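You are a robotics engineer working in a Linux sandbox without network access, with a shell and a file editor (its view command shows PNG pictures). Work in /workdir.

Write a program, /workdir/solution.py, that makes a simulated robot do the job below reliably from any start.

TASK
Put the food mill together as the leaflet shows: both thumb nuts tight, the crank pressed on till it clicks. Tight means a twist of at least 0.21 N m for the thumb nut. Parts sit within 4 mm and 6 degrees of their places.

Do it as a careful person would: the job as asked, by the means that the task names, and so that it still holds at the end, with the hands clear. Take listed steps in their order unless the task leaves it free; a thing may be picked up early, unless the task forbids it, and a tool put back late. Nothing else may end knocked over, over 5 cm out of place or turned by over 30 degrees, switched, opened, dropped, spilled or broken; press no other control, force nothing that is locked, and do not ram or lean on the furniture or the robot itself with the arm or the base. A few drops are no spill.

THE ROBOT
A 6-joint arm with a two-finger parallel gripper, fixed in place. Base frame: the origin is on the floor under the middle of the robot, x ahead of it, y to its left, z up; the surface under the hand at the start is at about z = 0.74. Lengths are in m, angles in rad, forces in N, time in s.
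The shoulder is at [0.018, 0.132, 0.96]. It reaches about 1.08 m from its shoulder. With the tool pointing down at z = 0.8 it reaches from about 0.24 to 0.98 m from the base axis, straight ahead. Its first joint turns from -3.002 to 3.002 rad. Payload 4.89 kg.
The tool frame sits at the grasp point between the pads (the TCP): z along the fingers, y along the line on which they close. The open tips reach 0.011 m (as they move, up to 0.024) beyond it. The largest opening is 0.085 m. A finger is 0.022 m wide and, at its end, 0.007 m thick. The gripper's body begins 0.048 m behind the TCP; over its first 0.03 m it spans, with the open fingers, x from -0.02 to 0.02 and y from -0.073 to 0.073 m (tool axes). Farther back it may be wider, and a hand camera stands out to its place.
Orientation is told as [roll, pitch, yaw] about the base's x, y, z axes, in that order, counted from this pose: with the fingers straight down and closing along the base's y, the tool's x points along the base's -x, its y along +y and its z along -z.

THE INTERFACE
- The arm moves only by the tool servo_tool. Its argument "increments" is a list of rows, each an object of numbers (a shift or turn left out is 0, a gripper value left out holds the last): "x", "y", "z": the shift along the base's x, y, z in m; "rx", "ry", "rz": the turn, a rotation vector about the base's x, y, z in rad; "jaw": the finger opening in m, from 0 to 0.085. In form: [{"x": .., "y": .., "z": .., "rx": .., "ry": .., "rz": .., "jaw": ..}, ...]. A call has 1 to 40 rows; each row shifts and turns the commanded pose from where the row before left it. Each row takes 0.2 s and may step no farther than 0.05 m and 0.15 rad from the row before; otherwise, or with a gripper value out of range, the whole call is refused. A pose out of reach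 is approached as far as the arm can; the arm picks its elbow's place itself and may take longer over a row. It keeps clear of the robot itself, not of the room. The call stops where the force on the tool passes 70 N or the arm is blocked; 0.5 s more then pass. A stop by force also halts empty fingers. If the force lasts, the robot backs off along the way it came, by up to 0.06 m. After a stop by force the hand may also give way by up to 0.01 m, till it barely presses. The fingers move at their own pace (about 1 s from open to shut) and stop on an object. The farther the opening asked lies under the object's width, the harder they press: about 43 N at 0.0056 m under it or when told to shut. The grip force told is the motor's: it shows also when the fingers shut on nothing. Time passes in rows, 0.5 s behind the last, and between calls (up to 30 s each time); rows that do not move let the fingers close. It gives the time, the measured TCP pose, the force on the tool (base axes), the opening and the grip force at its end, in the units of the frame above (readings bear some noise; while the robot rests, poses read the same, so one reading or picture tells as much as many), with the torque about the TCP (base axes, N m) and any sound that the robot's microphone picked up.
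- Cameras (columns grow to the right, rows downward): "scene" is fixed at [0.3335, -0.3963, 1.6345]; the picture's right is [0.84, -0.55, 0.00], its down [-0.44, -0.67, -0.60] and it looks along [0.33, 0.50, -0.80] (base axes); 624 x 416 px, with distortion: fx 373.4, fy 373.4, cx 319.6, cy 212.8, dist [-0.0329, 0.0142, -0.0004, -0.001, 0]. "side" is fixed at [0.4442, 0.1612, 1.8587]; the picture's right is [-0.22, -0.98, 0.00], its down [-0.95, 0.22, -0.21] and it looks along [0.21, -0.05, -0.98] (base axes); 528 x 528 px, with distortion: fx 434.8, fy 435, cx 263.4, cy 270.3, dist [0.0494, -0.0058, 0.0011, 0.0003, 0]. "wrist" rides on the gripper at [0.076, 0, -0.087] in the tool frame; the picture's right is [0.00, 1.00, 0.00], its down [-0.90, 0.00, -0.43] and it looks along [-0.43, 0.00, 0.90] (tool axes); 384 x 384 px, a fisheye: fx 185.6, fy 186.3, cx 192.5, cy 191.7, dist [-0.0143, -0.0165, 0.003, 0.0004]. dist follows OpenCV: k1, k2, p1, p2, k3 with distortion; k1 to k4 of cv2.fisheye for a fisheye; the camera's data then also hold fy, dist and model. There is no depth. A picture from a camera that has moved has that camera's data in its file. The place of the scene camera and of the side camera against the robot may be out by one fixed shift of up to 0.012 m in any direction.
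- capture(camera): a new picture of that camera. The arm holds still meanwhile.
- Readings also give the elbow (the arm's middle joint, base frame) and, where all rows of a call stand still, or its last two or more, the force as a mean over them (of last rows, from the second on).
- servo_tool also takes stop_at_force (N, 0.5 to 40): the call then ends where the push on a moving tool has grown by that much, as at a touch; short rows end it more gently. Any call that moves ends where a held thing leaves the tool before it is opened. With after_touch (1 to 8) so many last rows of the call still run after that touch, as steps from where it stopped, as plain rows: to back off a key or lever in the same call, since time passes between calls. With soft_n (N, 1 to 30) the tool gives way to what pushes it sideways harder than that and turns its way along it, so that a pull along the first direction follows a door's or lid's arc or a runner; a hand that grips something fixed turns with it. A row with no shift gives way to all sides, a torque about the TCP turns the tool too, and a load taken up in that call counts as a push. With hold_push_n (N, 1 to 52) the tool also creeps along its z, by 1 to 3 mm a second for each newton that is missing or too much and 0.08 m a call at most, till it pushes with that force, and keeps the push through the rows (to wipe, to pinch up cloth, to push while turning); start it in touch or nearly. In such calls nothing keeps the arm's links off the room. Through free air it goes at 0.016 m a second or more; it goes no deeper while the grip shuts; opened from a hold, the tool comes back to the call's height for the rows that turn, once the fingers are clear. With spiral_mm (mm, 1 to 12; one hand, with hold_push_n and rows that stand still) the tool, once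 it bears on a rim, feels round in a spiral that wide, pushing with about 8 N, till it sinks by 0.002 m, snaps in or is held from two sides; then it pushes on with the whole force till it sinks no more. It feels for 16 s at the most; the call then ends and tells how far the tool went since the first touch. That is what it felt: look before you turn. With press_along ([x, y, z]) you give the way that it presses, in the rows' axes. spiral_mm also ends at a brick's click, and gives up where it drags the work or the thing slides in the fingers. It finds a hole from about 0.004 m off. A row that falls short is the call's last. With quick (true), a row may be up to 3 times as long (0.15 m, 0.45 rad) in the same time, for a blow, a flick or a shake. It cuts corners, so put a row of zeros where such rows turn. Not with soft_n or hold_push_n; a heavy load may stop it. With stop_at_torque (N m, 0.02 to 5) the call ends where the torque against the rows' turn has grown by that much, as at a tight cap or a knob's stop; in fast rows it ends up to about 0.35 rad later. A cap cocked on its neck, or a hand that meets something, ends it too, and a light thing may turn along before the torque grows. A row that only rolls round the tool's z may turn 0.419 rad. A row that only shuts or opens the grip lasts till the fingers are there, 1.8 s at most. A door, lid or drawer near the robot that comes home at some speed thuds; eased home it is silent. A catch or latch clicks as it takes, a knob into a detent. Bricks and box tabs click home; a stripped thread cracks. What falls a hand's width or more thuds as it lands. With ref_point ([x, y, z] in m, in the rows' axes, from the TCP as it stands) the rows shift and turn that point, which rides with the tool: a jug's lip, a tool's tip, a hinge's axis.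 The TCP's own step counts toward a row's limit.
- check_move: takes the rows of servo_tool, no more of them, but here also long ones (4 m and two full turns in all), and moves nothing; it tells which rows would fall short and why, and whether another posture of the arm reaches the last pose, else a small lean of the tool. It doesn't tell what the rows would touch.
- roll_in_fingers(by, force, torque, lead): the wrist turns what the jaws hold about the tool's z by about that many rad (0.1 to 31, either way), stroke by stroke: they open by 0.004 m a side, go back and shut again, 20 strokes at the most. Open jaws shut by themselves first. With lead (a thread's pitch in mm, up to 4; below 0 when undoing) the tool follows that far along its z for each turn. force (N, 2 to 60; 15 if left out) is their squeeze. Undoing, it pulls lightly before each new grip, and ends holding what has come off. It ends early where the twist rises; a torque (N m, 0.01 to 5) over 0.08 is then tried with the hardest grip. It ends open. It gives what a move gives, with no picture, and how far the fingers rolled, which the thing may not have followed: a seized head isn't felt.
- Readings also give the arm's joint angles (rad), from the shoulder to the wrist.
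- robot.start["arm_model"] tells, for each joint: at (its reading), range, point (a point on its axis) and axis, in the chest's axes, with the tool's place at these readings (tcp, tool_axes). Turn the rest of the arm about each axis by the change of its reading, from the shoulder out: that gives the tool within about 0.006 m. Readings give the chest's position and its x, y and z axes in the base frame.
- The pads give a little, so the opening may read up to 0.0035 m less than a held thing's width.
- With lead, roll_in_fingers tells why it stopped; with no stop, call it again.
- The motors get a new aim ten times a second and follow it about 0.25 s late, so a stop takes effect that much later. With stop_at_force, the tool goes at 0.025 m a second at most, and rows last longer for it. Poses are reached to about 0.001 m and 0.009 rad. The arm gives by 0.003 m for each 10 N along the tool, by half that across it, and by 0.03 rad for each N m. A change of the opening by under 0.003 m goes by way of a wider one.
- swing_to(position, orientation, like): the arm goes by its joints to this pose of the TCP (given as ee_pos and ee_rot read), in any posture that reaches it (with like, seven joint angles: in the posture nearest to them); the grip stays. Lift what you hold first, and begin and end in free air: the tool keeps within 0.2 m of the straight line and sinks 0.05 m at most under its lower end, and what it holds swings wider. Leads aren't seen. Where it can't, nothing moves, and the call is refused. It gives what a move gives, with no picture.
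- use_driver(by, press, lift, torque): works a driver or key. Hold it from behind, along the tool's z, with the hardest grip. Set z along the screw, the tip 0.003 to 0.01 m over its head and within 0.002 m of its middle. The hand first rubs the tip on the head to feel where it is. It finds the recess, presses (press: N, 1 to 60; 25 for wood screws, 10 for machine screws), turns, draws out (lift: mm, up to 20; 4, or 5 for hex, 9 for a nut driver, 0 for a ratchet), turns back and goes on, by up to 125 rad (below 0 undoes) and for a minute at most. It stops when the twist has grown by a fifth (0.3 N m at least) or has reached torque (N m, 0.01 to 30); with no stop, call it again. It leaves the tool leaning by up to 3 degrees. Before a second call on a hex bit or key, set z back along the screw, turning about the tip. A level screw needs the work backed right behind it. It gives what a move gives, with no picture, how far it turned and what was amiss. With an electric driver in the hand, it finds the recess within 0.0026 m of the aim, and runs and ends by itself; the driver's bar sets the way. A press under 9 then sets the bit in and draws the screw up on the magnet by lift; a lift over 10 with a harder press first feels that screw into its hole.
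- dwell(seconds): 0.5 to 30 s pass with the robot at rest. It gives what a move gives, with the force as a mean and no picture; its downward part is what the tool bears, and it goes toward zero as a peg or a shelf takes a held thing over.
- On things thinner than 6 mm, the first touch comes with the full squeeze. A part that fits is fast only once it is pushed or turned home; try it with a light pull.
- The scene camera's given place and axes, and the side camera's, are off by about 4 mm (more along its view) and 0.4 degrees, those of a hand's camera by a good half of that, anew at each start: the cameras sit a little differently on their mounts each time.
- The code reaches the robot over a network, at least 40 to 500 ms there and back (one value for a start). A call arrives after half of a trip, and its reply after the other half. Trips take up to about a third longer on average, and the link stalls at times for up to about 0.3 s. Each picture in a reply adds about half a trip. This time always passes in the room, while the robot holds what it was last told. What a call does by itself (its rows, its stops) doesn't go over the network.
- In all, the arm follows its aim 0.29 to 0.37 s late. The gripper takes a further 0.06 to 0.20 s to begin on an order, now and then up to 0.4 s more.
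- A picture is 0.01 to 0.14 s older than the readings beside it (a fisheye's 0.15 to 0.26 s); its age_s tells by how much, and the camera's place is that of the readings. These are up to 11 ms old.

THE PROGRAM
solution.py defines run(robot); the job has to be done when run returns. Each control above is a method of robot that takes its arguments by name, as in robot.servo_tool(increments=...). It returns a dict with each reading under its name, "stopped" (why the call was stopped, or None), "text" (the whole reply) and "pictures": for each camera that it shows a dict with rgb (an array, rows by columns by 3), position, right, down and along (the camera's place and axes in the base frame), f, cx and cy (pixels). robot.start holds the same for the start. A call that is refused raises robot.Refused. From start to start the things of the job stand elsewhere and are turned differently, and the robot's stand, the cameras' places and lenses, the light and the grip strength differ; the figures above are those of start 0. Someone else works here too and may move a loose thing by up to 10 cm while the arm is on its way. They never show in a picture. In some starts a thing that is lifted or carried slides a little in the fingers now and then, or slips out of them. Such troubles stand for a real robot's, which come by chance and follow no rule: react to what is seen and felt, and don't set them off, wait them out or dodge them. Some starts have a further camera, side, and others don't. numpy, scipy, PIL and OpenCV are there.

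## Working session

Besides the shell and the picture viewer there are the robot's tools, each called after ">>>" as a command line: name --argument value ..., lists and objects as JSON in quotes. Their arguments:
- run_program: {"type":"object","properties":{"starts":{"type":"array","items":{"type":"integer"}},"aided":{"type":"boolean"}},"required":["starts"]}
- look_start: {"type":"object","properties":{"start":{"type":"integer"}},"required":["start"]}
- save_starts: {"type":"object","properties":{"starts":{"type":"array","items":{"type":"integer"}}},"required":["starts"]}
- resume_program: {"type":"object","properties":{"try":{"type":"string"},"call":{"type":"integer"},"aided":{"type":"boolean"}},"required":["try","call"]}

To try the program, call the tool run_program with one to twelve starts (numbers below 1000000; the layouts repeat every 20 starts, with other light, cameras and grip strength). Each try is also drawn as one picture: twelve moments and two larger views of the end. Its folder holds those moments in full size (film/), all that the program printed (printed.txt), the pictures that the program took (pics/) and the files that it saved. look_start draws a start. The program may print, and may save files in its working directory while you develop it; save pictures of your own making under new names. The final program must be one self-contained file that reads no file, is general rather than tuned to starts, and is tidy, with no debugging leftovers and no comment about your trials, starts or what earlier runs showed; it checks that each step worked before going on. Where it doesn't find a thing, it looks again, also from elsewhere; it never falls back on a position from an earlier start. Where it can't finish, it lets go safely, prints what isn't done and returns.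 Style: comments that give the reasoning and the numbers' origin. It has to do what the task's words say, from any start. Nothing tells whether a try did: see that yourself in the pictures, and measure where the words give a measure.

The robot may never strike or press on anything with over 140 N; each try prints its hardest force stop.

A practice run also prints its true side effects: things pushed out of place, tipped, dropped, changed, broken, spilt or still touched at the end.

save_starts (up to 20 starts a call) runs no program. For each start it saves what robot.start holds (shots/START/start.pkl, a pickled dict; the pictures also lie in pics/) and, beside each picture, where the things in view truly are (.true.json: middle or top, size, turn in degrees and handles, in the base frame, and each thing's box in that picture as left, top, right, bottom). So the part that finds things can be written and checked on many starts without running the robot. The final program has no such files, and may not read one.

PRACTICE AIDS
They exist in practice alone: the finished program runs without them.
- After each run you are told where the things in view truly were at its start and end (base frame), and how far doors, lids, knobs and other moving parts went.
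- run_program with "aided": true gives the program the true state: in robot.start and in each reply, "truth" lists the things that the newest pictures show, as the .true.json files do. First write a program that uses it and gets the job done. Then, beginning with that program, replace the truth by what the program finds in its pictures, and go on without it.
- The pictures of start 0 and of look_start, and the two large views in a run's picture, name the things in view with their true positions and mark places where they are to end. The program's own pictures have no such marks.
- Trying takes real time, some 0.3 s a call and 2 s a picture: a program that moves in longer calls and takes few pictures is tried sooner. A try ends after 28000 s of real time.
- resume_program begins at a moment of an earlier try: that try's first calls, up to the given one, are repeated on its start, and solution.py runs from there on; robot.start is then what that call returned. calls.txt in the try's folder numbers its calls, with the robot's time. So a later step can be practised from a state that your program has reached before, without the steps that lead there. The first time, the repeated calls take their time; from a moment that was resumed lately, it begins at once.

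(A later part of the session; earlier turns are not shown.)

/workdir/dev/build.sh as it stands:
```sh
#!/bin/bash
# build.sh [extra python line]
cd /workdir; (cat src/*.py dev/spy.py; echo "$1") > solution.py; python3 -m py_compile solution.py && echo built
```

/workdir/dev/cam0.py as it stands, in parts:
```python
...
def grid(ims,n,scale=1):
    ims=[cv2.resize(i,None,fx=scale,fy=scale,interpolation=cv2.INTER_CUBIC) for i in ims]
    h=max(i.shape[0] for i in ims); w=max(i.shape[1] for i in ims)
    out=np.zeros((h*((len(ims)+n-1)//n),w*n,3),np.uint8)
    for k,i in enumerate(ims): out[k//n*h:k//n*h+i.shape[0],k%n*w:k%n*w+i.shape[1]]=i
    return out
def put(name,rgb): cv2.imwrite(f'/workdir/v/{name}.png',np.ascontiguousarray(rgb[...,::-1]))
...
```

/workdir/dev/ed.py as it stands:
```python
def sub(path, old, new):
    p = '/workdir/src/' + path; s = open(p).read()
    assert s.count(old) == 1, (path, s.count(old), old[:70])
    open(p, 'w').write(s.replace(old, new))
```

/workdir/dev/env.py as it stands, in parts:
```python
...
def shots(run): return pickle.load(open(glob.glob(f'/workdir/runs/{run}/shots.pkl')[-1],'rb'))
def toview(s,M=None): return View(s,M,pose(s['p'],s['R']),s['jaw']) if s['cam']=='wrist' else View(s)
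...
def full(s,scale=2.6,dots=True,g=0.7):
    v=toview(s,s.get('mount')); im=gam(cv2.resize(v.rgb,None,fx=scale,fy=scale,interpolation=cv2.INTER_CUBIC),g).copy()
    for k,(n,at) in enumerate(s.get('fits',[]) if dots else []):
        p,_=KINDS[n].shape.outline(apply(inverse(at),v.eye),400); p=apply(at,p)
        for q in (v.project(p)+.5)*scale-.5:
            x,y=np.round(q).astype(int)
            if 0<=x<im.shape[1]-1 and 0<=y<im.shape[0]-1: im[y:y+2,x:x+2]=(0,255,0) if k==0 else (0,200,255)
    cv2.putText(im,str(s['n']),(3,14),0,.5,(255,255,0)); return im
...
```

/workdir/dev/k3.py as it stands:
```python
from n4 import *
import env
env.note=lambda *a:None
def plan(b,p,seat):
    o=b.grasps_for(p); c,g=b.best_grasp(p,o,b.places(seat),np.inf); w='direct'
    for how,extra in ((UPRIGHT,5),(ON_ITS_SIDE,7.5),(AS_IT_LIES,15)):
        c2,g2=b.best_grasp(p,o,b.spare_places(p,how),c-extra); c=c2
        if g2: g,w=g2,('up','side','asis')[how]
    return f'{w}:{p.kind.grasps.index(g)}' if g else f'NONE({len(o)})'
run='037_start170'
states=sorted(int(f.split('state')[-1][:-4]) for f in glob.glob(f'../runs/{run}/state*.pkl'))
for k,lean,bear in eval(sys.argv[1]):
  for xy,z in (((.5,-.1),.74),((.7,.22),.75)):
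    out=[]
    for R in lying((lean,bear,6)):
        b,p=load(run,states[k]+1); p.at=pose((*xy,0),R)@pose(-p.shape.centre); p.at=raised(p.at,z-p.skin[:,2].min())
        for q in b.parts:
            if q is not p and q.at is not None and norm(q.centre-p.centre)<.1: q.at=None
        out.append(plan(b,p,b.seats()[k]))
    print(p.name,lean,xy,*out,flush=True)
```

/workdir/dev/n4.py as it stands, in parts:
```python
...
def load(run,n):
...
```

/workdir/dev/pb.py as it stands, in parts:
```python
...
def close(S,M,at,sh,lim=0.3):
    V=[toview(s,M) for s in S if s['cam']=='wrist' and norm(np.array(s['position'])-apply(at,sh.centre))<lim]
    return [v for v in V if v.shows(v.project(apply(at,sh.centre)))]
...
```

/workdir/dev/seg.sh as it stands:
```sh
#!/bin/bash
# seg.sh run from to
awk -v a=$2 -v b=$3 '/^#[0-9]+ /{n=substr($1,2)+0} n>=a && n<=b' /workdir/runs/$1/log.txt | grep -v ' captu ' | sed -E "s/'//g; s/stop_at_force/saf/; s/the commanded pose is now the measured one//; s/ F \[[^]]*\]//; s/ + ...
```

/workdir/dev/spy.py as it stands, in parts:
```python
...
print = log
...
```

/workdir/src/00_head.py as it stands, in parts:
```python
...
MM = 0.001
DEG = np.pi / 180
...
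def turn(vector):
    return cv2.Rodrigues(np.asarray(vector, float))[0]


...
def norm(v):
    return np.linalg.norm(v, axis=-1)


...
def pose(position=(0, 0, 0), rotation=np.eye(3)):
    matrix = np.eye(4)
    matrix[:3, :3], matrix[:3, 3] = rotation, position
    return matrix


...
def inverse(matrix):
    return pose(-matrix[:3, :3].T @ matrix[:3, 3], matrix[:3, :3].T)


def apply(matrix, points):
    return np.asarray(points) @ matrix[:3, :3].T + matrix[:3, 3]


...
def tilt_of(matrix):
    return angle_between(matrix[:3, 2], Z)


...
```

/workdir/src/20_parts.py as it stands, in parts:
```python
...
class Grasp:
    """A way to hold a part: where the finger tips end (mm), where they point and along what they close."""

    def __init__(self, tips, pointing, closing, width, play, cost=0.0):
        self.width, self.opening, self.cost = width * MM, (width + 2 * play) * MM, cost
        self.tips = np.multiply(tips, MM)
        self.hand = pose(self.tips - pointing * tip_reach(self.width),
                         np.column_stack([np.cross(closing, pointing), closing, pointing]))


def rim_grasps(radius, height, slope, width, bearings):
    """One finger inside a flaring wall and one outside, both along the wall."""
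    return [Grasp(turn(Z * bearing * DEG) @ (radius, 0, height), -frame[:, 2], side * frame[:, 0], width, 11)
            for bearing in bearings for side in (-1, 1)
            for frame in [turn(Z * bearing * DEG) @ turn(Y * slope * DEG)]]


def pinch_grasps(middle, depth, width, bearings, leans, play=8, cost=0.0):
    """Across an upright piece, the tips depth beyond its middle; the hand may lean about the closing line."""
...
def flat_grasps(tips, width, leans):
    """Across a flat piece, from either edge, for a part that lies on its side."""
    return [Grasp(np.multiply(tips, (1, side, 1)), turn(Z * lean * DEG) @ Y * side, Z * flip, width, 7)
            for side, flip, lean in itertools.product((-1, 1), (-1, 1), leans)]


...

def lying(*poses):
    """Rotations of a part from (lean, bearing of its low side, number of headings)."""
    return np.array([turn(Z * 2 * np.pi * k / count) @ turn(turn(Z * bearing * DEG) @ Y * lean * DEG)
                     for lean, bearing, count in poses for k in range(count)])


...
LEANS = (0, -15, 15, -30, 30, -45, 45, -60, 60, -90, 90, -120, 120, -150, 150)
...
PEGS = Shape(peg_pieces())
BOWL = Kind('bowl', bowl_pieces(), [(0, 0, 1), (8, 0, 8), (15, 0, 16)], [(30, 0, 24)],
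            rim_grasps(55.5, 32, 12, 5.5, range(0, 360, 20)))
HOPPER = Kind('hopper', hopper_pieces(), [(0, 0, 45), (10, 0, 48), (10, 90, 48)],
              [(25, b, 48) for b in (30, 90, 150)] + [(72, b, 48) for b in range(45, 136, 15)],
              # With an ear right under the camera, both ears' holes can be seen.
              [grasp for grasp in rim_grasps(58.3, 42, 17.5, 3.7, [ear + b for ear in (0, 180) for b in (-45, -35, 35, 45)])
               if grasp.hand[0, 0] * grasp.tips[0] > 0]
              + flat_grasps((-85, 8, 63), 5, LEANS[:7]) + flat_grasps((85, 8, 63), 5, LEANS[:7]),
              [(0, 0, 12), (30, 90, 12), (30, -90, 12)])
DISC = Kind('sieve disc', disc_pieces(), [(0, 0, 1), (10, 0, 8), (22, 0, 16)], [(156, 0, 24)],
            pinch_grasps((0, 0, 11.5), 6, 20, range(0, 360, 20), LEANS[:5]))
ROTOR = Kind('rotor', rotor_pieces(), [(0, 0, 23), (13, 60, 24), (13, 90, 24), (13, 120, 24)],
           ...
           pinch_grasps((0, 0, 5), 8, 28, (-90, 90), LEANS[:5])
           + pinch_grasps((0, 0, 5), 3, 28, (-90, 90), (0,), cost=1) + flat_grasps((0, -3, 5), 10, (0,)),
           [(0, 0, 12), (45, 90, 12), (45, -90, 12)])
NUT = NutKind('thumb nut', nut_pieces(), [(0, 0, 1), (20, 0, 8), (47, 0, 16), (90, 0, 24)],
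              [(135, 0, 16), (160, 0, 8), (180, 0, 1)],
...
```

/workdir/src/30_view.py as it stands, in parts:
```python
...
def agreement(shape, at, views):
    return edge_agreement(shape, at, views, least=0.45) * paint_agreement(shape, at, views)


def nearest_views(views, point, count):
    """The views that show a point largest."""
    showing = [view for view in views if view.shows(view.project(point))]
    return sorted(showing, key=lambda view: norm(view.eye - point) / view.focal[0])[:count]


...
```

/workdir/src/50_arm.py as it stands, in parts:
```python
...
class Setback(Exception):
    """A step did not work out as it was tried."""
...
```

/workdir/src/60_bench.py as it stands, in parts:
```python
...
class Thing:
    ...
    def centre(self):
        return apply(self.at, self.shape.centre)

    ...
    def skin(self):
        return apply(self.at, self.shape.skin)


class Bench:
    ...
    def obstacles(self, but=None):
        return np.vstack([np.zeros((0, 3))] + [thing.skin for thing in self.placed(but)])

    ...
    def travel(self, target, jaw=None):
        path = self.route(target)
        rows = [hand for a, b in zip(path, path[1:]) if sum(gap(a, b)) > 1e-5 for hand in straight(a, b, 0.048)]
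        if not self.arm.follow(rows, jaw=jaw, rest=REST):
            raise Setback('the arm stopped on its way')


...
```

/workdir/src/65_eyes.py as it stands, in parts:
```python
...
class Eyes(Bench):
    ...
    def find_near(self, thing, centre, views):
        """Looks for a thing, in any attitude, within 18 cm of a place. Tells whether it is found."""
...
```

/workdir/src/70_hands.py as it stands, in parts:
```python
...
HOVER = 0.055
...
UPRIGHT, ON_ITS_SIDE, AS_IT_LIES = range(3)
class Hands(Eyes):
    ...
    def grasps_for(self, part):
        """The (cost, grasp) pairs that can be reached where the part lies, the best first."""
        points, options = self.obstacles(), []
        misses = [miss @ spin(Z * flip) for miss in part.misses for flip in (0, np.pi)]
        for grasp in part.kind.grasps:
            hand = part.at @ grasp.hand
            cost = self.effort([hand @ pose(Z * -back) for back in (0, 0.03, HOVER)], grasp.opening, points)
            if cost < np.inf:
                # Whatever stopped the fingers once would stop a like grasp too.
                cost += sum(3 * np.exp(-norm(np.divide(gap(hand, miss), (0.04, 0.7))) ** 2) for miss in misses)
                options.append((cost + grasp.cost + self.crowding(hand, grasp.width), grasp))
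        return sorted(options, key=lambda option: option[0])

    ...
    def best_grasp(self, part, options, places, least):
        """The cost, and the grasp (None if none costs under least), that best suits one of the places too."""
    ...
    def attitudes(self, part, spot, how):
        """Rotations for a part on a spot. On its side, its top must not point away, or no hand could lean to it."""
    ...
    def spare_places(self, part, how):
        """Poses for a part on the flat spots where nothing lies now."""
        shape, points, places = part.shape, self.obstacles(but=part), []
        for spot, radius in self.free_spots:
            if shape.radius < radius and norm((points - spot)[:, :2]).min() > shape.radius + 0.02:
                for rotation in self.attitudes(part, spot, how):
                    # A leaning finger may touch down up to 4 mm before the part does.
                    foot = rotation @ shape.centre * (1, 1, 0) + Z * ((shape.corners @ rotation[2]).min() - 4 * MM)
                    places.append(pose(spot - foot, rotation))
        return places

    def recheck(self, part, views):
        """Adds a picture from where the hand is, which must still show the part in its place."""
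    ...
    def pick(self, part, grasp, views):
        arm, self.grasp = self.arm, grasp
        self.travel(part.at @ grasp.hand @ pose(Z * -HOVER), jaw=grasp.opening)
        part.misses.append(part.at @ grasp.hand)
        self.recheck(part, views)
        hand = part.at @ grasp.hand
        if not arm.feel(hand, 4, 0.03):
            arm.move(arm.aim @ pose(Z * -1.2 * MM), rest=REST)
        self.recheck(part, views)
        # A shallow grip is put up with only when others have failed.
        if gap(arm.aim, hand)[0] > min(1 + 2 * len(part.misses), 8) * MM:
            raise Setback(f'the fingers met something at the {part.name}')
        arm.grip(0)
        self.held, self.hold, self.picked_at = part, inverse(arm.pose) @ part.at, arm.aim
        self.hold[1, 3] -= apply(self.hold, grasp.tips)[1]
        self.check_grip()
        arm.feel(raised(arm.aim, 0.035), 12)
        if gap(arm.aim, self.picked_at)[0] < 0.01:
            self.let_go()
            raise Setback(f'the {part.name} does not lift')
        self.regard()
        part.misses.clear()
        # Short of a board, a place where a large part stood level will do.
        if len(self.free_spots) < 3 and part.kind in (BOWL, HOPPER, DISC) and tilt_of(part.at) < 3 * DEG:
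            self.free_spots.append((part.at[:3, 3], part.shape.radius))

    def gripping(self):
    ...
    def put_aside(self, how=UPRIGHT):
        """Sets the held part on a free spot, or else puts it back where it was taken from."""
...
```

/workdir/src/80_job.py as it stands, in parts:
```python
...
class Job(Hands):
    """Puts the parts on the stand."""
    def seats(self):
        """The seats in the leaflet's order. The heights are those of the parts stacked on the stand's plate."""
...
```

```bash
cd /workdir/dev && export OMP_NUM_THREADS=1 OPENBLAS_NUM_THREADS=1 && python3 - <<'E'
from ed import sub
sub('20_parts.py','''def lying(*poses):''','''def upturned_grasps(tips, width, play, leans):
    """From all round, for a part that lies upside down. The hand leans, so that it can turn it by over 90 degrees."""
    return [Grasp(frame @ tips, frame @ turn(X * lean * DEG) @ Z, flip * frame[:, 0], width, play)
            for frame, lean, flip in itertools.product(lying((0, 0, 18)), leans, (-1, 1))]


def lying(*poses):''')
sub('20_parts.py','''[(30, 0, 24)],
            rim_grasps(55.5, 32, 12, 5.5, range(0, 360, 20)))''','''[(30, 0, 24), (180, 0, 1)],
            rim_grasps(55.5, 32, 12, 5.5, range(0, 360, 20)) + upturned_grasps((0, -8, -0.5), 71, 7, (40,)),
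            [(0, 0, 12)] + [(85, b, 8) for b in range(10, 360, 20)])''')
sub('20_parts.py','''[(156, 0, 24)],
            pinch_grasps((0, 0, 11.5), 6, 20, range(0, 360, 20), LEANS[:5]))''','''[(156, 0, 24), (180, 0, 1)],
            pinch_grasps((0, 0, 11.5), 6, 20, range(0, 360, 20), LEANS[:5])
            # It is wider than the fingers open, but not so 18 mm off its middle.
            + upturned_grasps((0, 18, 1.4), 82, 1.5, (45, 52)),
            [(0, 0, 12)] + [(72, b, 8) for b in range(10, 360, 20)])''')
sub('20_parts.py','''for b in range(45, 136, 15)],''','''for b in range(45, 136, 15)] + [(180, 0, 45)],''')
sub('20_parts.py','''flat_grasps((85, 8, 63), 5, LEANS[:7]),''','''flat_grasps((85, 8, 63), 5, LEANS[:7])
              + upturned_grasps((45, 0, 6), 9.6, 8, (-45, 45)),''')
sub('20_parts.py','''(0,), cost=1) + flat_grasps''','''(0,), cost=1)
           + [grasp for x in (-30, 30) for grasp in pinch_grasps((x, 0, 5), 3, 28, (-90, 90), (0,), cost=4)]
           + flat_grasps''')
E
(python3 k3.py '[(2,180,0),(0,180,0)]' > /tmp/a.txt &  python3 k3.py '[(1,180,0),(2,156,0)]' > /tmp/b.txt; wait); cat /tmp/a.txt /tmp/b.txt
cat > k5.py <<'E'
import sys; sys.argv[1:]=['[]']
from k3 import *
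for run,n,c in (('043_start161',146,(0.616,-0.119,0.749)),('043_start166',142,(0.47,-0.072,0.759)),('043_start169',142,(0.521,-0.043,0.749)),('043_start175',0,(0.39,0.343,0.766)),('043_start178',220,(0.673,-0.194,0.755))):
    b,p=load(run,n or 60); S=[s for s in shots(run) if s['cam']=='wrist']; c=np.array(c)
    V=[toview(s,b.arm.mount) for s in [s for s in S if s['n']<=n][-3:]] if n else nearest_views([toview(s,b.arm.mount) for s in S if 46<s['n']<131],c,3)
    ok=b.find_near(p,c,V); t=time.time(); print(run,ok,round(tilt_of(p.at)/DEG),round(agreement(p.shape,p.at,V),2),1e3*(p.centre-c),plan(b,p,b.seats()[b.parts.index(p)]),round(time.time()-t))
E
python3 k5.py; for s in 161 166 169 175 178; do grep -A5 FORCED ../runs/043_start$s/log.txt | tail -1 | cut -c1-60; done
```

```text
sieve disc 180 (0.5, -0.1) up:125 up:145 up:157 up:153 up:109 up:113
sieve disc 180 (0.7, 0.22) up:142 up:154 up:94 up:106 up:122 up:142
bowl 180 (0.5, -0.1) up:49 up:38 up:44 up:67 up:56 up:62
bowl 180 (0.7, 0.22) up:62 up:66 up:38 up:44 up:48 up:56
hopper 180 (0.5, -0.1) side:68 side:68 side:68 side:88 side:69 side:124
hopper 180 (0.7, 0.22) side:89 side:89 side:89 side:90 side:69 side:69
sieve disc 156 (0.5, -0.1) up:113 up:106 up:108 up:110 up:112 up:109
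sieve disc 156 (0.7, 0.22) up:109 up:113 up:108 up:108 up:112 up:112
043_start161 True 180 0.94 [-0.26 -0.4   0.2 ] up:125 8
043_start166 True 180 0.92 [ 0.37 -0.55 -0.3 ] up:109 22
043_start169 True 180 0.94 [0.11 0.05 1.02] up:133 11
043_start175 True 179 0.74 [ 0.09 -0.16  1.52] NONE(27) 1
043_start178 True 1 0.75 [-0.86  0.13 -0.29] direct:12 0
#133 servo {'n': 2, 'd': [0.0, 0.0, 0.0], 'jaw': 0.036} 283.
#129 servo {'n': 2, 'd': [0.0, 0.0, 0.0], 'jaw': 0.036} 316.
#129 servo {'n': 2, 'd': [0.0, 0.0, 0.0], 'jaw': 0.036} 293.
#44 servo {'n': 2, 'd': [0.0, 0.0, 0.0], 'jaw': 0.0275} 120.
#213 servo {'n': 2, 'd': [0.0, 0.0, 0.0], 'jaw': 0.044} 403.
```

```bash
cd /workdir/dev && export OMP_NUM_THREADS=1 OPENBLAS_NUM_THREADS=1; cat ../runs/0[34]*/log.txt | grep ^fittings | cut -c1-30 | awk '{print $1,$2,NF}' | sort | uniq -c; cat ../runs/0[34]*/log.txt | grep ^fittings | awk -F'[][]' '{print split($2,a,",")}' | sort | uniq -c; python3 - <<'E'
from ed import sub
sub('70_hands.py','''        """Poses for a part on the flat spots where nothing lies now."""
        shape, points, places = part.shape, self.obstacles(but=part), []
        for spot, radius in self.free_spots:
            if shape.radius < radius and norm((points - spot)[:, :2]).min() > shape.radius + 0.02:
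                for rotation in self.attitudes(part, spot, how):
                    # A leaning finger may touch down up to 4 mm before the part does.
                    foot = rotation @ shape.centre * (1, 1, 0) + Z * ((shape.corners @ rotation[2]).min() - 4 * MM)
                    places.append(pose(spot - foot, rotation))
        return places
''','''        """Poses for a part on the flat spots where nothing lies now; short of one, where it lay itself."""
        shape, points, places = part.shape, self.obstacles(but=part), []
        spots = [spot for spot, radius in self.free_spots
                 if shape.radius < min(radius, norm((points - spot)[:, :2]).min() - 0.02)]
        for spot in spots or [np.r_[part.centre[:2], part.skin[:, 2].min()]]:
            for rotation in self.attitudes(part, spot, how):
                # A leaning finger may touch down up to 4 mm before the part does.
                foot = rotation @ shape.centre * (1, 1, 0) + Z * ((shape.corners @ rotation[2]).min() - 4 * MM)
                places.append(pose(spot - foot, rotation))
        return places
''')
sub('70_hands.py','''        # Short of a board, a place where a large part stood level will do.
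        if len(self.free_spots) < 3 and part.kind in (BOWL, HOPPER, DISC) and tilt_of(part.at) < 3 * DEG:
            self.free_spots.append((part.at[:3, 3], part.shape.radius))
''','')
E
sed -i "s/for run,n,c in (\(.*\)):$/for run,n,c in (\1)[3:4]:/" k5.py; python3 k5.py; for s in 161:135 169:131 175:46 178:215; do ./seg.sh 043_start${s%:*} ${s#*:} $((${s#*:}+3)) 70; done
```

```text
     30 fittings 3 5
     12 fittings 3 6
     42 4
043_start175 True 179 0.74 [ 0.09 -0.16  1.52] up:62 9
#135 servo {n: 19, d: [-21.8, -103.5, -170.7], jaw: 0.085} 291.2 [0.63
#137 servo {n: 6, d: [19.7, 102.2, 67.4], jaw: 0.085} 293.4 [0.6544, -
#131 servo {n: 17, d: [-103.8, -7.6, -170.5], jaw: 0.085} 300.6 [0.512
#133 servo {n: 7, d: [103.9, 6.6, 66.6], jaw: 0.085} 303.0 [0.6164, 0.
#46 servo {n: 18, d: [-87.5, 119.4, -171.5], jaw: 0.085} 128.2 [0.4332
#48 servo {n: 6, d: [100.8, -51.9, 31.2], jaw: 0.085} 130.3 [0.5344, 0
#215 servo {n: 10, d: [99.9, 62.6, -36.6], jaw: 0.085} 409.5 [0.7866, 
#217 servo {n: 6, d: [-114.3, -61.5, -0.7], jaw: 0.085} 411.6 [0.6715,
```

```bash
cd /workdir/dev && cat >> spy.py <<'E'
def flip_hopper():
    fetch, done = Job.fetch, []
    def f(job, part, seat, views):
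        if part.kind is HOPPER and not done:
            done.append(1); keep = HOPPER.standing; HOPPER.standing = lying((145, 90, 12), (145, -90, 12))
            _, g = job.best_grasp(part, [o for o in job.grasps_for(part) if 64 > HOPPER.grasps.index(o[1]) > 7], job.spare_places(part, UPRIGHT), np.inf)
            job.pick(part, g, views); job.put_aside(); HOPPER.standing = keep
            raise Setback('flipped for practice')
        return fetch(job, part, seat, views)
    Job.fetch = f
E
./build.sh "flip_hopper(); only_one(4); resume_any([('043_start161',134,(0.616,-0.119,0.74)),('043_start169',130,(0.521,-0.043,0.74)),('043_start175',45,(0.39,0.343,0.74)),('043_start178',214,(0.673,-0.194,0.75)),('033_start130',98,(0.684,0.282,0.775))])"
```

```text
built
```

>>> resume_program --try "043_start161" --call 134

```text
start 161: the program ran to its end; ended at 399 s after 58 calls; force stops 0; side effects: none; picture: runs/044_start161/film.png
truly, at the start (base frame, m): mill stand middle [0.705, -0.005, 0.823], turned -90.0 degrees; pulp bowl middle [0.588, 0.315, 0.776], turned 74.0 degrees; mill hopper middle [0.795, 0.245, 0.782], turned 103.0 degrees; sieve disc middle [0.609, -0.223, 0.759], turned -12.0 degrees; mill rotor middle [0.745, -0.235, 0.804], turned -180.0 degrees; bridge bar middle [0.85, -0.31, 0.769], turned -90.0 degrees; thumb nut middle [0.751, -0.153, 0.748], turned -51.0 degrees; thumb nut middle [0.586, -0.324, 0.758], turned 115.0 degrees; mill crank middle [0.857, -0.08, 0.762], turned -105.0 degrees; mill parts board middle [0.725, -0.31, 0.754], turned -90.0 degrees
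truly, at the end (base frame, m): mill stand middle [0.705, -0.005, 0.823], turned -90.0 degrees; pulp bowl middle [0.705, -0.007, 0.78], turned -19.0 degrees; mill hopper middle [0.705, -0.004, 0.842], turned 90.0 degrees; sieve disc middle [0.618, -0.051, 0.752], turned 152.0 degrees; mill rotor middle [0.745, -0.235, 0.804], turned 180.0 degrees; bridge bar middle [0.85, -0.31, 0.769], turned -90.0 degrees; thumb nut middle [0.751, -0.153, 0.748], turned -51.0 degrees; thumb nut middle [0.586, -0.324, 0.758], turned 115.0 degrees; mill crank middle [0.857, -0.08, 0.762], turned -105.0 degrees; mill parts board middle [0.725, -0.31, 0.754], turned -90.0 degrees; checked tea towel middle [0.68, -0.578, 0.766], its own corners [[0.692, -0.51, 0.741], [0.585, -0.544, 0.741], [0.62, -0.638, 0.741], [0.705, -0.53, 0.778]], 21% lying open
```

>>> resume_program --try "043_start175" --call 45

```text
start 175: the program ran to its end; ended at 230 s after 53 calls; force stops 0; side effects: none; picture: runs/045_start175/film.png
truly, at the start (base frame, m): mill stand middle [0.659, 0.116, 0.823], turned -173.0 degrees; pulp bowl middle [0.431, 0.177, 0.766], turned -161.0 degrees; mill hopper middle [0.578, 0.37, 0.782], turned 96.0 degrees; sieve disc middle [0.429, -0.124, 0.755], turned 98.0 degrees; mill rotor middle [0.645, -0.135, 0.804], turned -180.0 degrees; bridge bar middle [0.75, -0.21, 0.769], turned -90.0 degrees; thumb nut middle [0.498, -0.258, 0.758], turned -126.0 degrees; thumb nut middle [0.482, -0.371, 0.748], turned -30.0 degrees; mill crank middle [0.544, -0.069, 0.766], turned -94.0 degrees; mill parts board middle [0.625, -0.21, 0.754], turned -90.0 degrees; checked tea towel middle [0.58, -0.478, 0.766], its own corners [[0.592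, -0.41, 0.741], [0.485, -0.444, 0.741], [0.52, -0.538, 0.741], [0.605, -0.43, 0.778]], 21% lying open
truly, at the end (base frame, m): mill stand middle [0.659, 0.116, 0.823], turned -173.0 degrees; pulp bowl middle [0.66, 0.117, 0.78], turned 13.0 degrees; mill hopper middle [0.578, 0.37, 0.782], turned 96.0 degrees; sieve disc middle [0.429, -0.124, 0.755], turned 98.0 degrees; mill rotor middle [0.645, -0.135, 0.804], turned -180.0 degrees; bridge bar middle [0.75, -0.21, 0.769], turned -90.0 degrees; thumb nut middle [0.498, -0.258, 0.758], turned -126.0 degrees; thumb nut middle [0.482, -0.371, 0.748], turned -30.0 degrees; mill crank middle [0.544, -0.069, 0.766], turned -94.0 degrees; mill parts board middle [0.625, -0.21, 0.754], turned -90.0 degrees; food mill leaflet middle [0.912, 0.131, 0.873], turned -89.0 degrees; long white dish middle [0.845, -0.28, 0.748], turned -90.0 degrees; bowl board middle [0.614, 0.4, 0.745], turned -86.0 degrees
EXC SystemExit: one part is enough
```

>>> resume_program --try "033_start130" --call 98

```text
start 130: the program ran to its end; ended at 385 s after 99 calls; force stops 0; side effects: none; picture: runs/046_start130/film.png
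truly, at the start (base frame, m): mill stand middle [0.658, -0.021, 0.823], turned 161.0 degrees; pulp bowl middle [0.455, 0.32, 0.775], turned -153.0 degrees; mill hopper middle [0.792, 0.309, 0.782], turned 179.0 degrees; sieve disc middle [0.445, -0.373, 0.757], turned -131.0 degrees; mill rotor middle [0.639, -0.248, 0.804], turned -179.0 degrees; bridge bar middle [0.746, -0.32, 0.769], turned -89.0 degrees; thumb nut middle [0.475, -0.13, 0.748], turned 30.0 degrees; thumb nut middle [0.672, -0.445, 0.758], turned 39.0 degrees; mill crank middle [0.799, -0.375, 0.763], turned -106.0 degrees; mill parts board middle [0.621, -0.323, 0.754], turned -89.0 degrees; checked tea towel middle [0.58, -0.578, 0.766], its own corners [[0.592, -0.51, 0.741], [0.484, -0.544, 0.741], [0.519, -0.638, 0.741], [0.605, -0.53, 0.778]], 21% lying open
truly, at the end (base frame, m): mill stand middle [0.658, -0.021, 0.823], turned 161.0 degrees; pulp bowl middle [0.658, -0.021, 0.78], turned 161.0 degrees; mill hopper middle [0.659, -0.022, 0.842], turned -20.0 degrees; sieve disc middle [0.445, -0.373, 0.757], turned -131.0 degrees; mill rotor middle [0.639, -0.248, 0.804], turned -179.0 degrees; bridge bar middle [0.746, -0.32, 0.769], turned -89.0 degrees; thumb nut middle [0.475, -0.13, 0.748], turned 30.0 degrees; thumb nut middle [0.672, -0.445, 0.758], turned 39.0 degrees; mill crank middle [0.799, -0.375, 0.763], turned -106.0 degrees; food mill leaflet middle [0.92, -0.005, 0.873], turned -90.0 degrees; mill parts board middle [0.621, -0.323, 0.754], turned -89.0 degrees; long white dish middle [0.857, -0.387, 0.748], turned -89.0 degrees
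EXC SystemExit: one part is enough
```

```bash
cd /workdir; for r in 044_start161 045_start175 046_start130; do echo == $r; dev/seg.sh $r 0 999 175 | grep -E 'jaw: 0.0}|grasp|Setb|near|PLACED|hold|heard|left' | grep -vE 'None|File|^    |\^' | sed -E 's/\), \(.*//' | head -22; done
```

```text
== 044_start161
 near sieve disc [(0.8, [0.6157, -0.1194, 0.7582], 180
 grasp 6.638264026149726 125 52
#145 servo {n: 2, d: [0.0, 0.0, 0.0], jaw: 0.0} 315.7 [0.6262, -0.1457, 0.7658] [0.1, -0.82, 1.64] T [-0.02, 0.03, 0.04] w 0.0256 1.7 stopped in row 1: the held thing left the
Setback: the sieve disc is not in the fingers as it should be.
 near sieve disc [(0.79, [0.6016, -0.0808, 0.7581], 179
 near sieve disc [(0.77, [0.6019, -0.0808, 0.7582], 180
 grasp 7.008084467611342 141 52
#165 servo {n: 2, d: [0.0, 0.0, 0.0], jaw: 0.0} 353.8 [0.578, -0.0946, 0.7667] [0.15, -0.11, 0.42] T [0.11, 0.06, 0.09] w 0.0199 2.8 stopped in row 1: the held thing left the 
Setback: the sieve disc is not in the fingers as it should be.
 near sieve disc [(0.69, [0.6146, -0.0536, 0.7609], 158
 near sieve disc [(0.74, [0.6146, -0.0534, 0.7604], 158
Setback: the sieve disc cannot be gripped as it lies.
 near sieve disc [(0.74, [0.6145, -0.0535, 0.7606], 158
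Setback: the sieve disc cannot be gripped as it lies.
== 045_start175
 near bowl [(0.67, [0.3898, 0.3424, 0.7934], 179
 grasp 4.491636625351779 66 40
#56 servo {n: 2, d: [0.0, 0.0, 0.0], jaw: 0.0} 151.1 [0.3868, 0.3437, 0.8062] [0.17, 0.31, 2.04] T [-0.21, -0.06, 0.04] w 0.0705 40.7 
 hold [-0.9 -0.5 1.3] [-0.4 -0.2 -1.4] edge 0.67 -> 0.82 
 near bowl [(0.72, [0.4044, 0.3905, 0.7385], 1
 near bowl [(0.77, [0.4032, 0.3905, 0.7397], 0
 grasp 2.4805512763560826 9 12
#80 servo {n: 2, d: [0.0, 0.0, 0.0], jaw: 0.0} 197.6 [0.3548, 0.4259, 0.797] [0.06, -0.67, 1.39] T [-0.19, -0.25, -0.06] w 0.0055 41.6 
 hold [-0.2 -0. 2.3] [-0.9 0.9 -0.6] edge 0.77 -> 0.87 
 hold [ 0.1 0.3 -0.4] [-0.2 -0.2 0.2] edge 0.78 -> 0.82 
 hold [-0.1 0.1 -1.1] [-0.2 0.1 -0.2] edge 0.70 -> 0.84 
 hold [ 0.1 0.1 -0.5] [-0.4 -0.2 0.2] edge 0.81 -> 0.84 
PLACED bowl [ 1. 0.8 14.3] 0.2 edge 0.86 
== 046_start130
 near hopper [(0.53, [0.7051, 0.2589, 0.7992], 73
 grasp 3.92999702714525 29 32
#109 servo {n: 2, d: [0.0, 0.0, 0.0], jaw: 0.0} 221.6 [0.5986, 0.2511, 0.7932] [-0.04, -0.01, 0.23] T [-0.03, -0.06, -0.03] w 0.0046 35.1 
 hold [-0.2 -0.1 1.6] [-0.1 -0.4 0.2] edge 0.45 -> 0.48 WIDE 
Setback: flipped for practice.
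 near hopper [(0.64, [0.6217, 0.3251, 0.8157], 179
 near hopper [(0.6, [0.6219, 0.325, 0.8156], 179
 grasp 5.262963059746564 89 46
#135 servo {n: 2, d: [0.0, 0.0, 0.0], jaw: 0.0} 269.1 [0.5982, 0.3677, 0.826] [-0.36, 0.42, 1.34] T [0.18, -0.07, 0.09] w 0.0105 36.8 
 hold [ 2.8 2.3 -4.1] [6.1 0.5 6. ] edge 0.28 -> 0.75 WIDE 
 near hopper [(0.58, [0.6739, 0.3011, 0.7978], 73
 grasp 3.677234059131841 0 61
#153 servo {n: 2, d: [0.0, 0.0, 0.0], jaw: 0.0} 306.0 [0.6161, 0.3369, 0.8607] [-0.45, -0.06, -0.02] T [0.0, 0.08, -0.07] w 0.0044 33.9 
 hold [1.6 0.4 0.5] [-1.8 0.7 -0.2] edge 0.39 -> 0.58 
#156 servo {n: 17, d: [14.4, -297.9, 98.7]} 311.0 [0.6227, 0.2229, 0.9368] T [0.09, -0.05, 0.06] w 0.0 28.3 stopped in row 8: the held thing left the tool; 
Setback: the arm stopped on its way.
 near hopper [(0.24, [0.7059, 0.2541, 0.7827], 72
 near hopper [(0.64, [0.7221, 0.2976, 0.7496], 0
 near hopper [(0.78, [0.7218, 0.2975, 0.7499], 0
 grasp 2.891709665630504 0 18
#176 servo {n: 2, d: [0.0, 0.0, 0.0], jaw: 0.0} 349.1 [0.753, 0.355, 0.8151] [-0.12, -0.57, 1.47] T [-0.32, 0.19, 0.04] w 0.0048 34.1 
 hold [-0.1 0.4 -0.4] [-2.3 -0.2 0.3] edge 0.45 -> 0.64 
```

```bash
cd /workdir/dev && export OMP_NUM_THREADS=1 OPENBLAS_NUM_THREADS=1; ./seg.sh 044_start161 141 145 190; python3 -c "
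from env import *
S=shots('044_start161')
put('a',grid([full(s,3)[250:850,230:930] for s in S if s['n'] in (144,164)],2))
for s in S:
  if s['n'] in (144,164):
    at=s['fits'][0][1]; print(1e3*apply(inverse(pose(s['p'],s['R'])),apply(at,(0,0,.0014))))
"
```

```text
#141 servo {n: 18, d: [127.3, -87.8, -43.6], jaw: 0.085} 310.5 [0.6414, -0.1873, 0.7977] [0.08, -0.34, -0.5] T [-0.02, -0.01, 0.04] w 0.0847 0.0 
 hover [ 0.6158 -0.1195 0.7578] 179.7 0.89 
#143 servo {saf: 4, n: 4, d: [-15.2, 41.0, -33.9]} 314.1 [0.6261, -0.1441, 0.7641] [0.07, 0.16, -0.16] T [-0.01, -0.02, 0.04] w 0.0847 0.0 
 hover [ 0.6158 -0.1197 0.7577] 179.8 0.79 
#145 servo {n: 2, d: [0.0, 0.0, 0.0], jaw: 0.0} 315.7 [0.6262, -0.1457, 0.7658] [0.1, -0.82, 1.64] T [-0.02, 0.03, 0.04] w 0.0256 1.7 stopped in row 1: the held thing left the tool; 
Setback: the sieve disc is not in the fingers as it should be.
[10.24 -1.12 25.65]
[ 9.64 -0.39 25.2 ]
```

View /workdir/v/a.png

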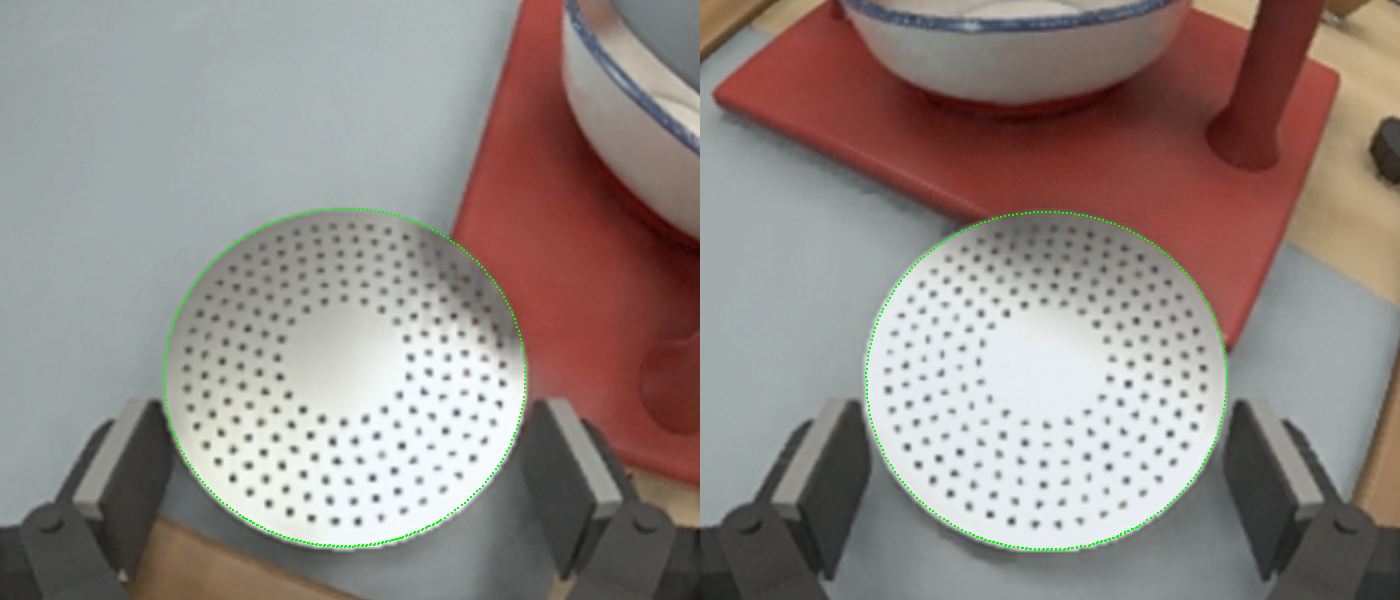

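```bash
cd /workdir/dev && export OMP_NUM_THREADS=1 OPENBLAS_NUM_THREADS=1 && python3 - <<'E'
from ed import sub
sub('20_parts.py','''def lying(*poses):''','''def scoop_grasps():
    """For the upturned disc, which stands on its boss and is wider than the fingers open.

    Wide open and leaning by 48 degrees, one finger fits under the rim, and tips it up as the hand shuts.
    """
    return [Grasp(frame @ (0, 35, 1.4), -frame[:, 1], flip * Z, 6, 39.5,
                  start=Grasp(frame @ (0, 1.4, -12.8), leaning[:, 2], flip * leaning[:, 1], 6, 39.5))
            for frame, flip in itertools.product(lying((0, 0, 18)), (-1, 1))
            for leaning in [frame @ turn(X * 48 * DEG)]]


def lying(*poses):''')
sub('20_parts.py','''LEANS[:5])
            # It is wider than the fingers open, but not so 18 mm off its middle.
            + upturned_grasps((0, 18, 1.4), 82, 1.5, (45, 52)),
            [(0, 0, 12)] + [(72, b, 8) for b in range(10, 360, 20)])''','''LEANS[:5]) + scoop_grasps(),
            [(0, 0, 12)] + [(45, b, 8) for b in range(10, 360, 20)])''')
sub('20_parts.py','''    """A way to hold a part: where the finger tips end (mm), where they point and along what they close."""

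    def __init__(self, tips, pointing, closing, width, play, cost=0.0):''','''    """A way to hold a part: where the finger tips end (mm), where they point and along what they close.

    Where shutting moves the part, start tells how the hand is put to it before that.
    """

    def __init__(self, tips, pointing, closing, width, play, cost=0.0, start=None):''')
sub('20_parts.py','''closing, pointing]))

''','''closing, pointing]))
        self.start = (start or self).hand

''')
sub('70_hands.py','''            hand = part.at @ grasp.hand
            cost''','''            hand = part.at @ grasp.start
            cost''')
sub('70_hands.py','''        self.travel(part.at @ grasp.hand @ pose(Z * -HOVER), jaw=grasp.opening)
        part.misses.append(part.at @ grasp.hand)
        self.recheck(part, views)
        hand = part.at @ grasp.hand''','''        self.travel(part.at @ grasp.start @ pose(Z * -HOVER), jaw=grasp.opening)
        part.misses.append(part.at @ grasp.start)
        self.recheck(part, views)
        hand = part.at @ grasp.start''')
sub('70_hands.py','''        self.held, self.hold, self.picked_at = part, inverse(arm.pose) @ part.at, arm.aim
''','''        self.held, self.picked_at = part, arm.aim
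        self.hold = inverse(grasp.hand) @ grasp.start @ inverse(arm.pose) @ part.at
''')
E
sed -i "s/\[3:4\]:/[:3]:/" k5.py; python3 k5.py; ./build.sh "only_one(3); resume_any([('043_start161',134,(0.616,-0.119,0.74)),('043_start169',130,(0.521,-0.043,0.74)),('043_start166',130,(0.47,-0.072,0.75)),('043_start178',214,(0.673,-0.194,0.75))])"; ./seg.sh 043_start166 130 131 70
```

```text
043_start161 True 180 0.94 [-0.26 -0.4   0.2 ] up:102 5
043_start166 True 180 0.92 [ 0.37 -0.55 -0.3 ] up:110 12
043_start169 True 180 0.94 [0.11 0.05 1.02] up:99 4
built
#130 servo {saf: 12, n: 4, d: [-1.9, 3.2, 54.9]} 320.1 [0.4609, 0.0918
#131 servo {n: 13, d: [-54.9, -93.7, -171.1], jaw: 0.085} 323.8 [0.406
```

>>> resume_program --try "043_start161" --call 134

```text
start 161: the program ran to its end; ended at 410 s after 51 calls; force stops 0; side effects: none; picture: runs/047_start161/film.png
truly, at the start (base frame, m): mill stand middle [0.705, -0.005, 0.823], turned -90.0 degrees; pulp bowl middle [0.588, 0.315, 0.776], turned 74.0 degrees; mill hopper middle [0.795, 0.245, 0.782], turned 103.0 degrees; sieve disc middle [0.609, -0.223, 0.759], turned -12.0 degrees; mill rotor middle [0.745, -0.235, 0.804], turned -180.0 degrees; bridge bar middle [0.85, -0.31, 0.769], turned -90.0 degrees; thumb nut middle [0.751, -0.153, 0.748], turned -51.0 degrees; thumb nut middle [0.586, -0.324, 0.758], turned 115.0 degrees; mill crank middle [0.857, -0.08, 0.762], turned -105.0 degrees; mill parts board middle [0.725, -0.31, 0.754], turned -90.0 degrees
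truly, at the end (base frame, m): mill stand middle [0.705, -0.005, 0.823], turned -90.0 degrees; pulp bowl middle [0.705, -0.007, 0.78], turned -19.0 degrees; mill hopper middle [0.705, -0.004, 0.842], turned 90.0 degrees; sieve disc middle [0.705, -0.006, 0.823], turned 72.0 degrees; mill rotor middle [0.745, -0.235, 0.804], turned 180.0 degrees; bridge bar middle [0.85, -0.31, 0.769], turned -90.0 degrees; thumb nut middle [0.751, -0.153, 0.748], turned -51.0 degrees; thumb nut middle [0.586, -0.324, 0.758], turned 115.0 degrees; mill crank middle [0.857, -0.08, 0.762], turned -105.0 degrees; food mill leaflet middle [1.02, -0.005, 0.873], turned -90.0 degrees; mill parts board middle [0.725, -0.31, 0.754], turned -90.0 degrees; long white dish middle [0.945, -0.38, 0.748], turned -90.0 degrees; bowl board middle [0.735, 0.303, 0.745], turned -87.0 degrees
EXC SystemExit: one part is enough
```

>>> resume_program --try "043_start166" --call 130

```text
start 166: the program ran to its end; ended at 448 s after 52 calls; force stops 0; side effects: none; picture: runs/048_start166/film.png
truly, at the start (base frame, m): mill stand middle [0.492, 0.184, 0.823], turned -180.0 degrees; pulp bowl middle [0.552, 0.365, 0.776], turned 72.0 degrees; mill hopper middle [0.72, 0.461, 0.782], turned -89.0 degrees; sieve disc middle [0.441, 0.014, 0.754], turned 161.0 degrees; mill rotor middle [0.695, 0.147, 0.789], turned -6.0 degrees; bridge bar middle [0.75, -0.16, 0.769], turned -90.0 degrees; thumb nut middle [0.47, -0.17, 0.758], turned 127.0 degrees; thumb nut middle [0.684, -0.159, 0.758], turned -152.0 degrees; mill crank middle [0.642, 0.011, 0.752], turned -30.0 degrees; mill parts board middle [0.625, -0.16, 0.754], turned -90.0 degrees; long white dish middle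 [0.845, -0.23, 0.748], turned -90.0 degrees; checked tea towel middle [0.58, -0.428, 0.766], its own corners [[0.592, -0.36, 0.741], [0.485, -0.394, 0.741], [0.52, -0.488, 0.741], [0.605, -0.38, 0.778]], 21% lying open
truly, at the end (base frame, m): mill stand middle [0.492, 0.184, 0.823], turned -180.0 degrees; pulp bowl middle [0.492, 0.183, 0.78], turned 48.0 degrees; mill hopper middle [0.493, 0.184, 0.842], turned -179.0 degrees; sieve disc middle [0.491, 0.183, 0.823], turned -151.0 degrees; mill rotor middle [0.695, 0.147, 0.789], turned -6.0 degrees; bridge bar middle [0.75, -0.16, 0.769], turned -90.0 degrees; thumb nut middle [0.47, -0.17, 0.758], turned 127.0 degrees; thumb nut middle [0.684, -0.159, 0.758], turned -152.0 degrees; mill crank middle [0.642, 0.011, 0.752], turned -30.0 degrees; bowl board middle [0.64, 0.46, 0.745], turned -89.0 degrees; food mill leaflet middle [0.92, 0.145, 0.873], turned -90.0 degrees
EXC SystemExit: one part is enough
```

```bash
cd /workdir; for r in 047_start161 048_start166; do echo == $r; dev/seg.sh $r 0 999 175 | grep -E 'jaw: 0.0}|saf: 12|grasp|Setb|near|PLACED|hold|heard|left' | grep -vE 'None|File|^    |\^' | sed -E 's/\), \(.*//' | head -14; done
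```

```text
== 047_start161
 near sieve disc [(0.8, [0.6157, -0.1193, 0.7583], 180
 grasp 6.460488708042149 114 90
#145 servo {n: 2, d: [0.0, 0.0, 0.0], jaw: 0.0} 325.8 [0.5997, -0.1287, 0.7892] [0.32, 0.19, 2.48] T [0.39, -0.47, -0.04] w 0.0081 43.9 
#146 servo {saf: 12, n: 6, d: [0.0, 0.0, 35.0]} 328.4 [0.5992, -0.1283, 0.8211] [-0.08, 0.19, -0.44] T [-0.01, 0.06, 0.0] w 0.0026 38.9 
 hold [ 0.5 -0.5 -0.1] [ 0.4 6.4 -0.4] edge 0.35 -> 0.71 
#148 servo {n: 25, d: [194.7, 409.5, 39.7]} 338.9 [0.792, 0.2808, 0.8622] [0.34, 0.53, -0.29] T [0.03, 0.01, -0.04] w 0.0002 35.7 stopped in row 25: the held thing left the to
Setback: the arm stopped on its way.
#151 servo {saf: 12, n: 4, d: [-15.2, 35.0, 39.6]} 346.2 [0.7768, 0.3166, 0.9] [0.14, -0.09, 0.1] T [0.01, 0.03, -0.02] w 0.0851 0.0 
 near sieve disc [(0.92, [0.773, 0.2731, 0.7501], 1
 near sieve disc [(0.91, [0.773, 0.2727, 0.7499], 0
 grasp 4.694957948667665 80 0
#168 servo {n: 2, d: [0.0, 0.0, 0.0], jaw: 0.0} 382.4 [0.7721, 0.2713, 0.7806] [-0.07, 0.23, -0.12] T [0.01, 0.01, -0.01] w 0.0199 43.6 
#169 servo {saf: 12, n: 6, d: [0.0, 0.0, 35.0]} 385.0 [0.7721, 0.2722, 0.8158] [0.22, -0.14, -0.45] T [0.0, 0.01, 0.01] w 0.0199 44.2 
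 hold [-0.3 -0. -0.1] [ 0.2 -0.4 0.2] edge 0.76 -> 0.84 
== 048_start166
 near sieve disc [(0.8, [0.4704, -0.0725, 0.7677], 180
 grasp 5.60849375294187 125 90
#141 servo {n: 2, d: [0.0, 0.0, 0.0], jaw: 0.0} 349.7 [0.4651, -0.0543, 0.7987] [0.38, -0.98, 2.38] T [-0.57, -0.15, 0.0] w 0.0061 38.7 
#142 servo {saf: 12, n: 6, d: [0.0, 0.0, 35.0]} 352.5 [0.4643, -0.0544, 0.8302] [-0.25, 0.08, -0.77] T [0.02, 0.01, -0.05] w 0.003 34.9 
 hold [-0.4 0.4 -0.5] [-0.2 -4. 0.1] edge 0.52 -> 0.78 
 near sieve disc [(0.9, [0.575, 0.5095, 0.75], 1
 near sieve disc [(0.9, [0.575, 0.5098, 0.7498], 0
 grasp 4.832147043187579 20 0
#165 servo {n: 2, d: [0.0, 0.0, 0.0], jaw: 0.0} 415.6 [0.5741, 0.51, 0.781] [0.0, 0.0, 0.15] T [-0.01, -0.02, 0.02] w 0.0192 39.6 
#166 servo {saf: 12, n: 6, d: [0.0, 0.0, 35.0]} 418.5 [0.5748, 0.5091, 0.8153] [-0.12, 0.24, -0.48] T [0.01, -0.05, -0.02] w 0.0192 40.1 
 hold [-0.2 -0. -0.3] [ 0.2 -0.2 -0.1] edge 0.76 -> 0.82 
 hold [0.1 0.1 0.3] [-0.1 0.1 -0.1] edge 0.74 -> 0.77 
 hold [-0.2 -0.1 -0.2] [0.4 0.3 0.1] edge 0.71 -> 0.75 
 hold [0. 0. 0.] [0. 0. 0.] edge 0.69 -> 0.69 
```

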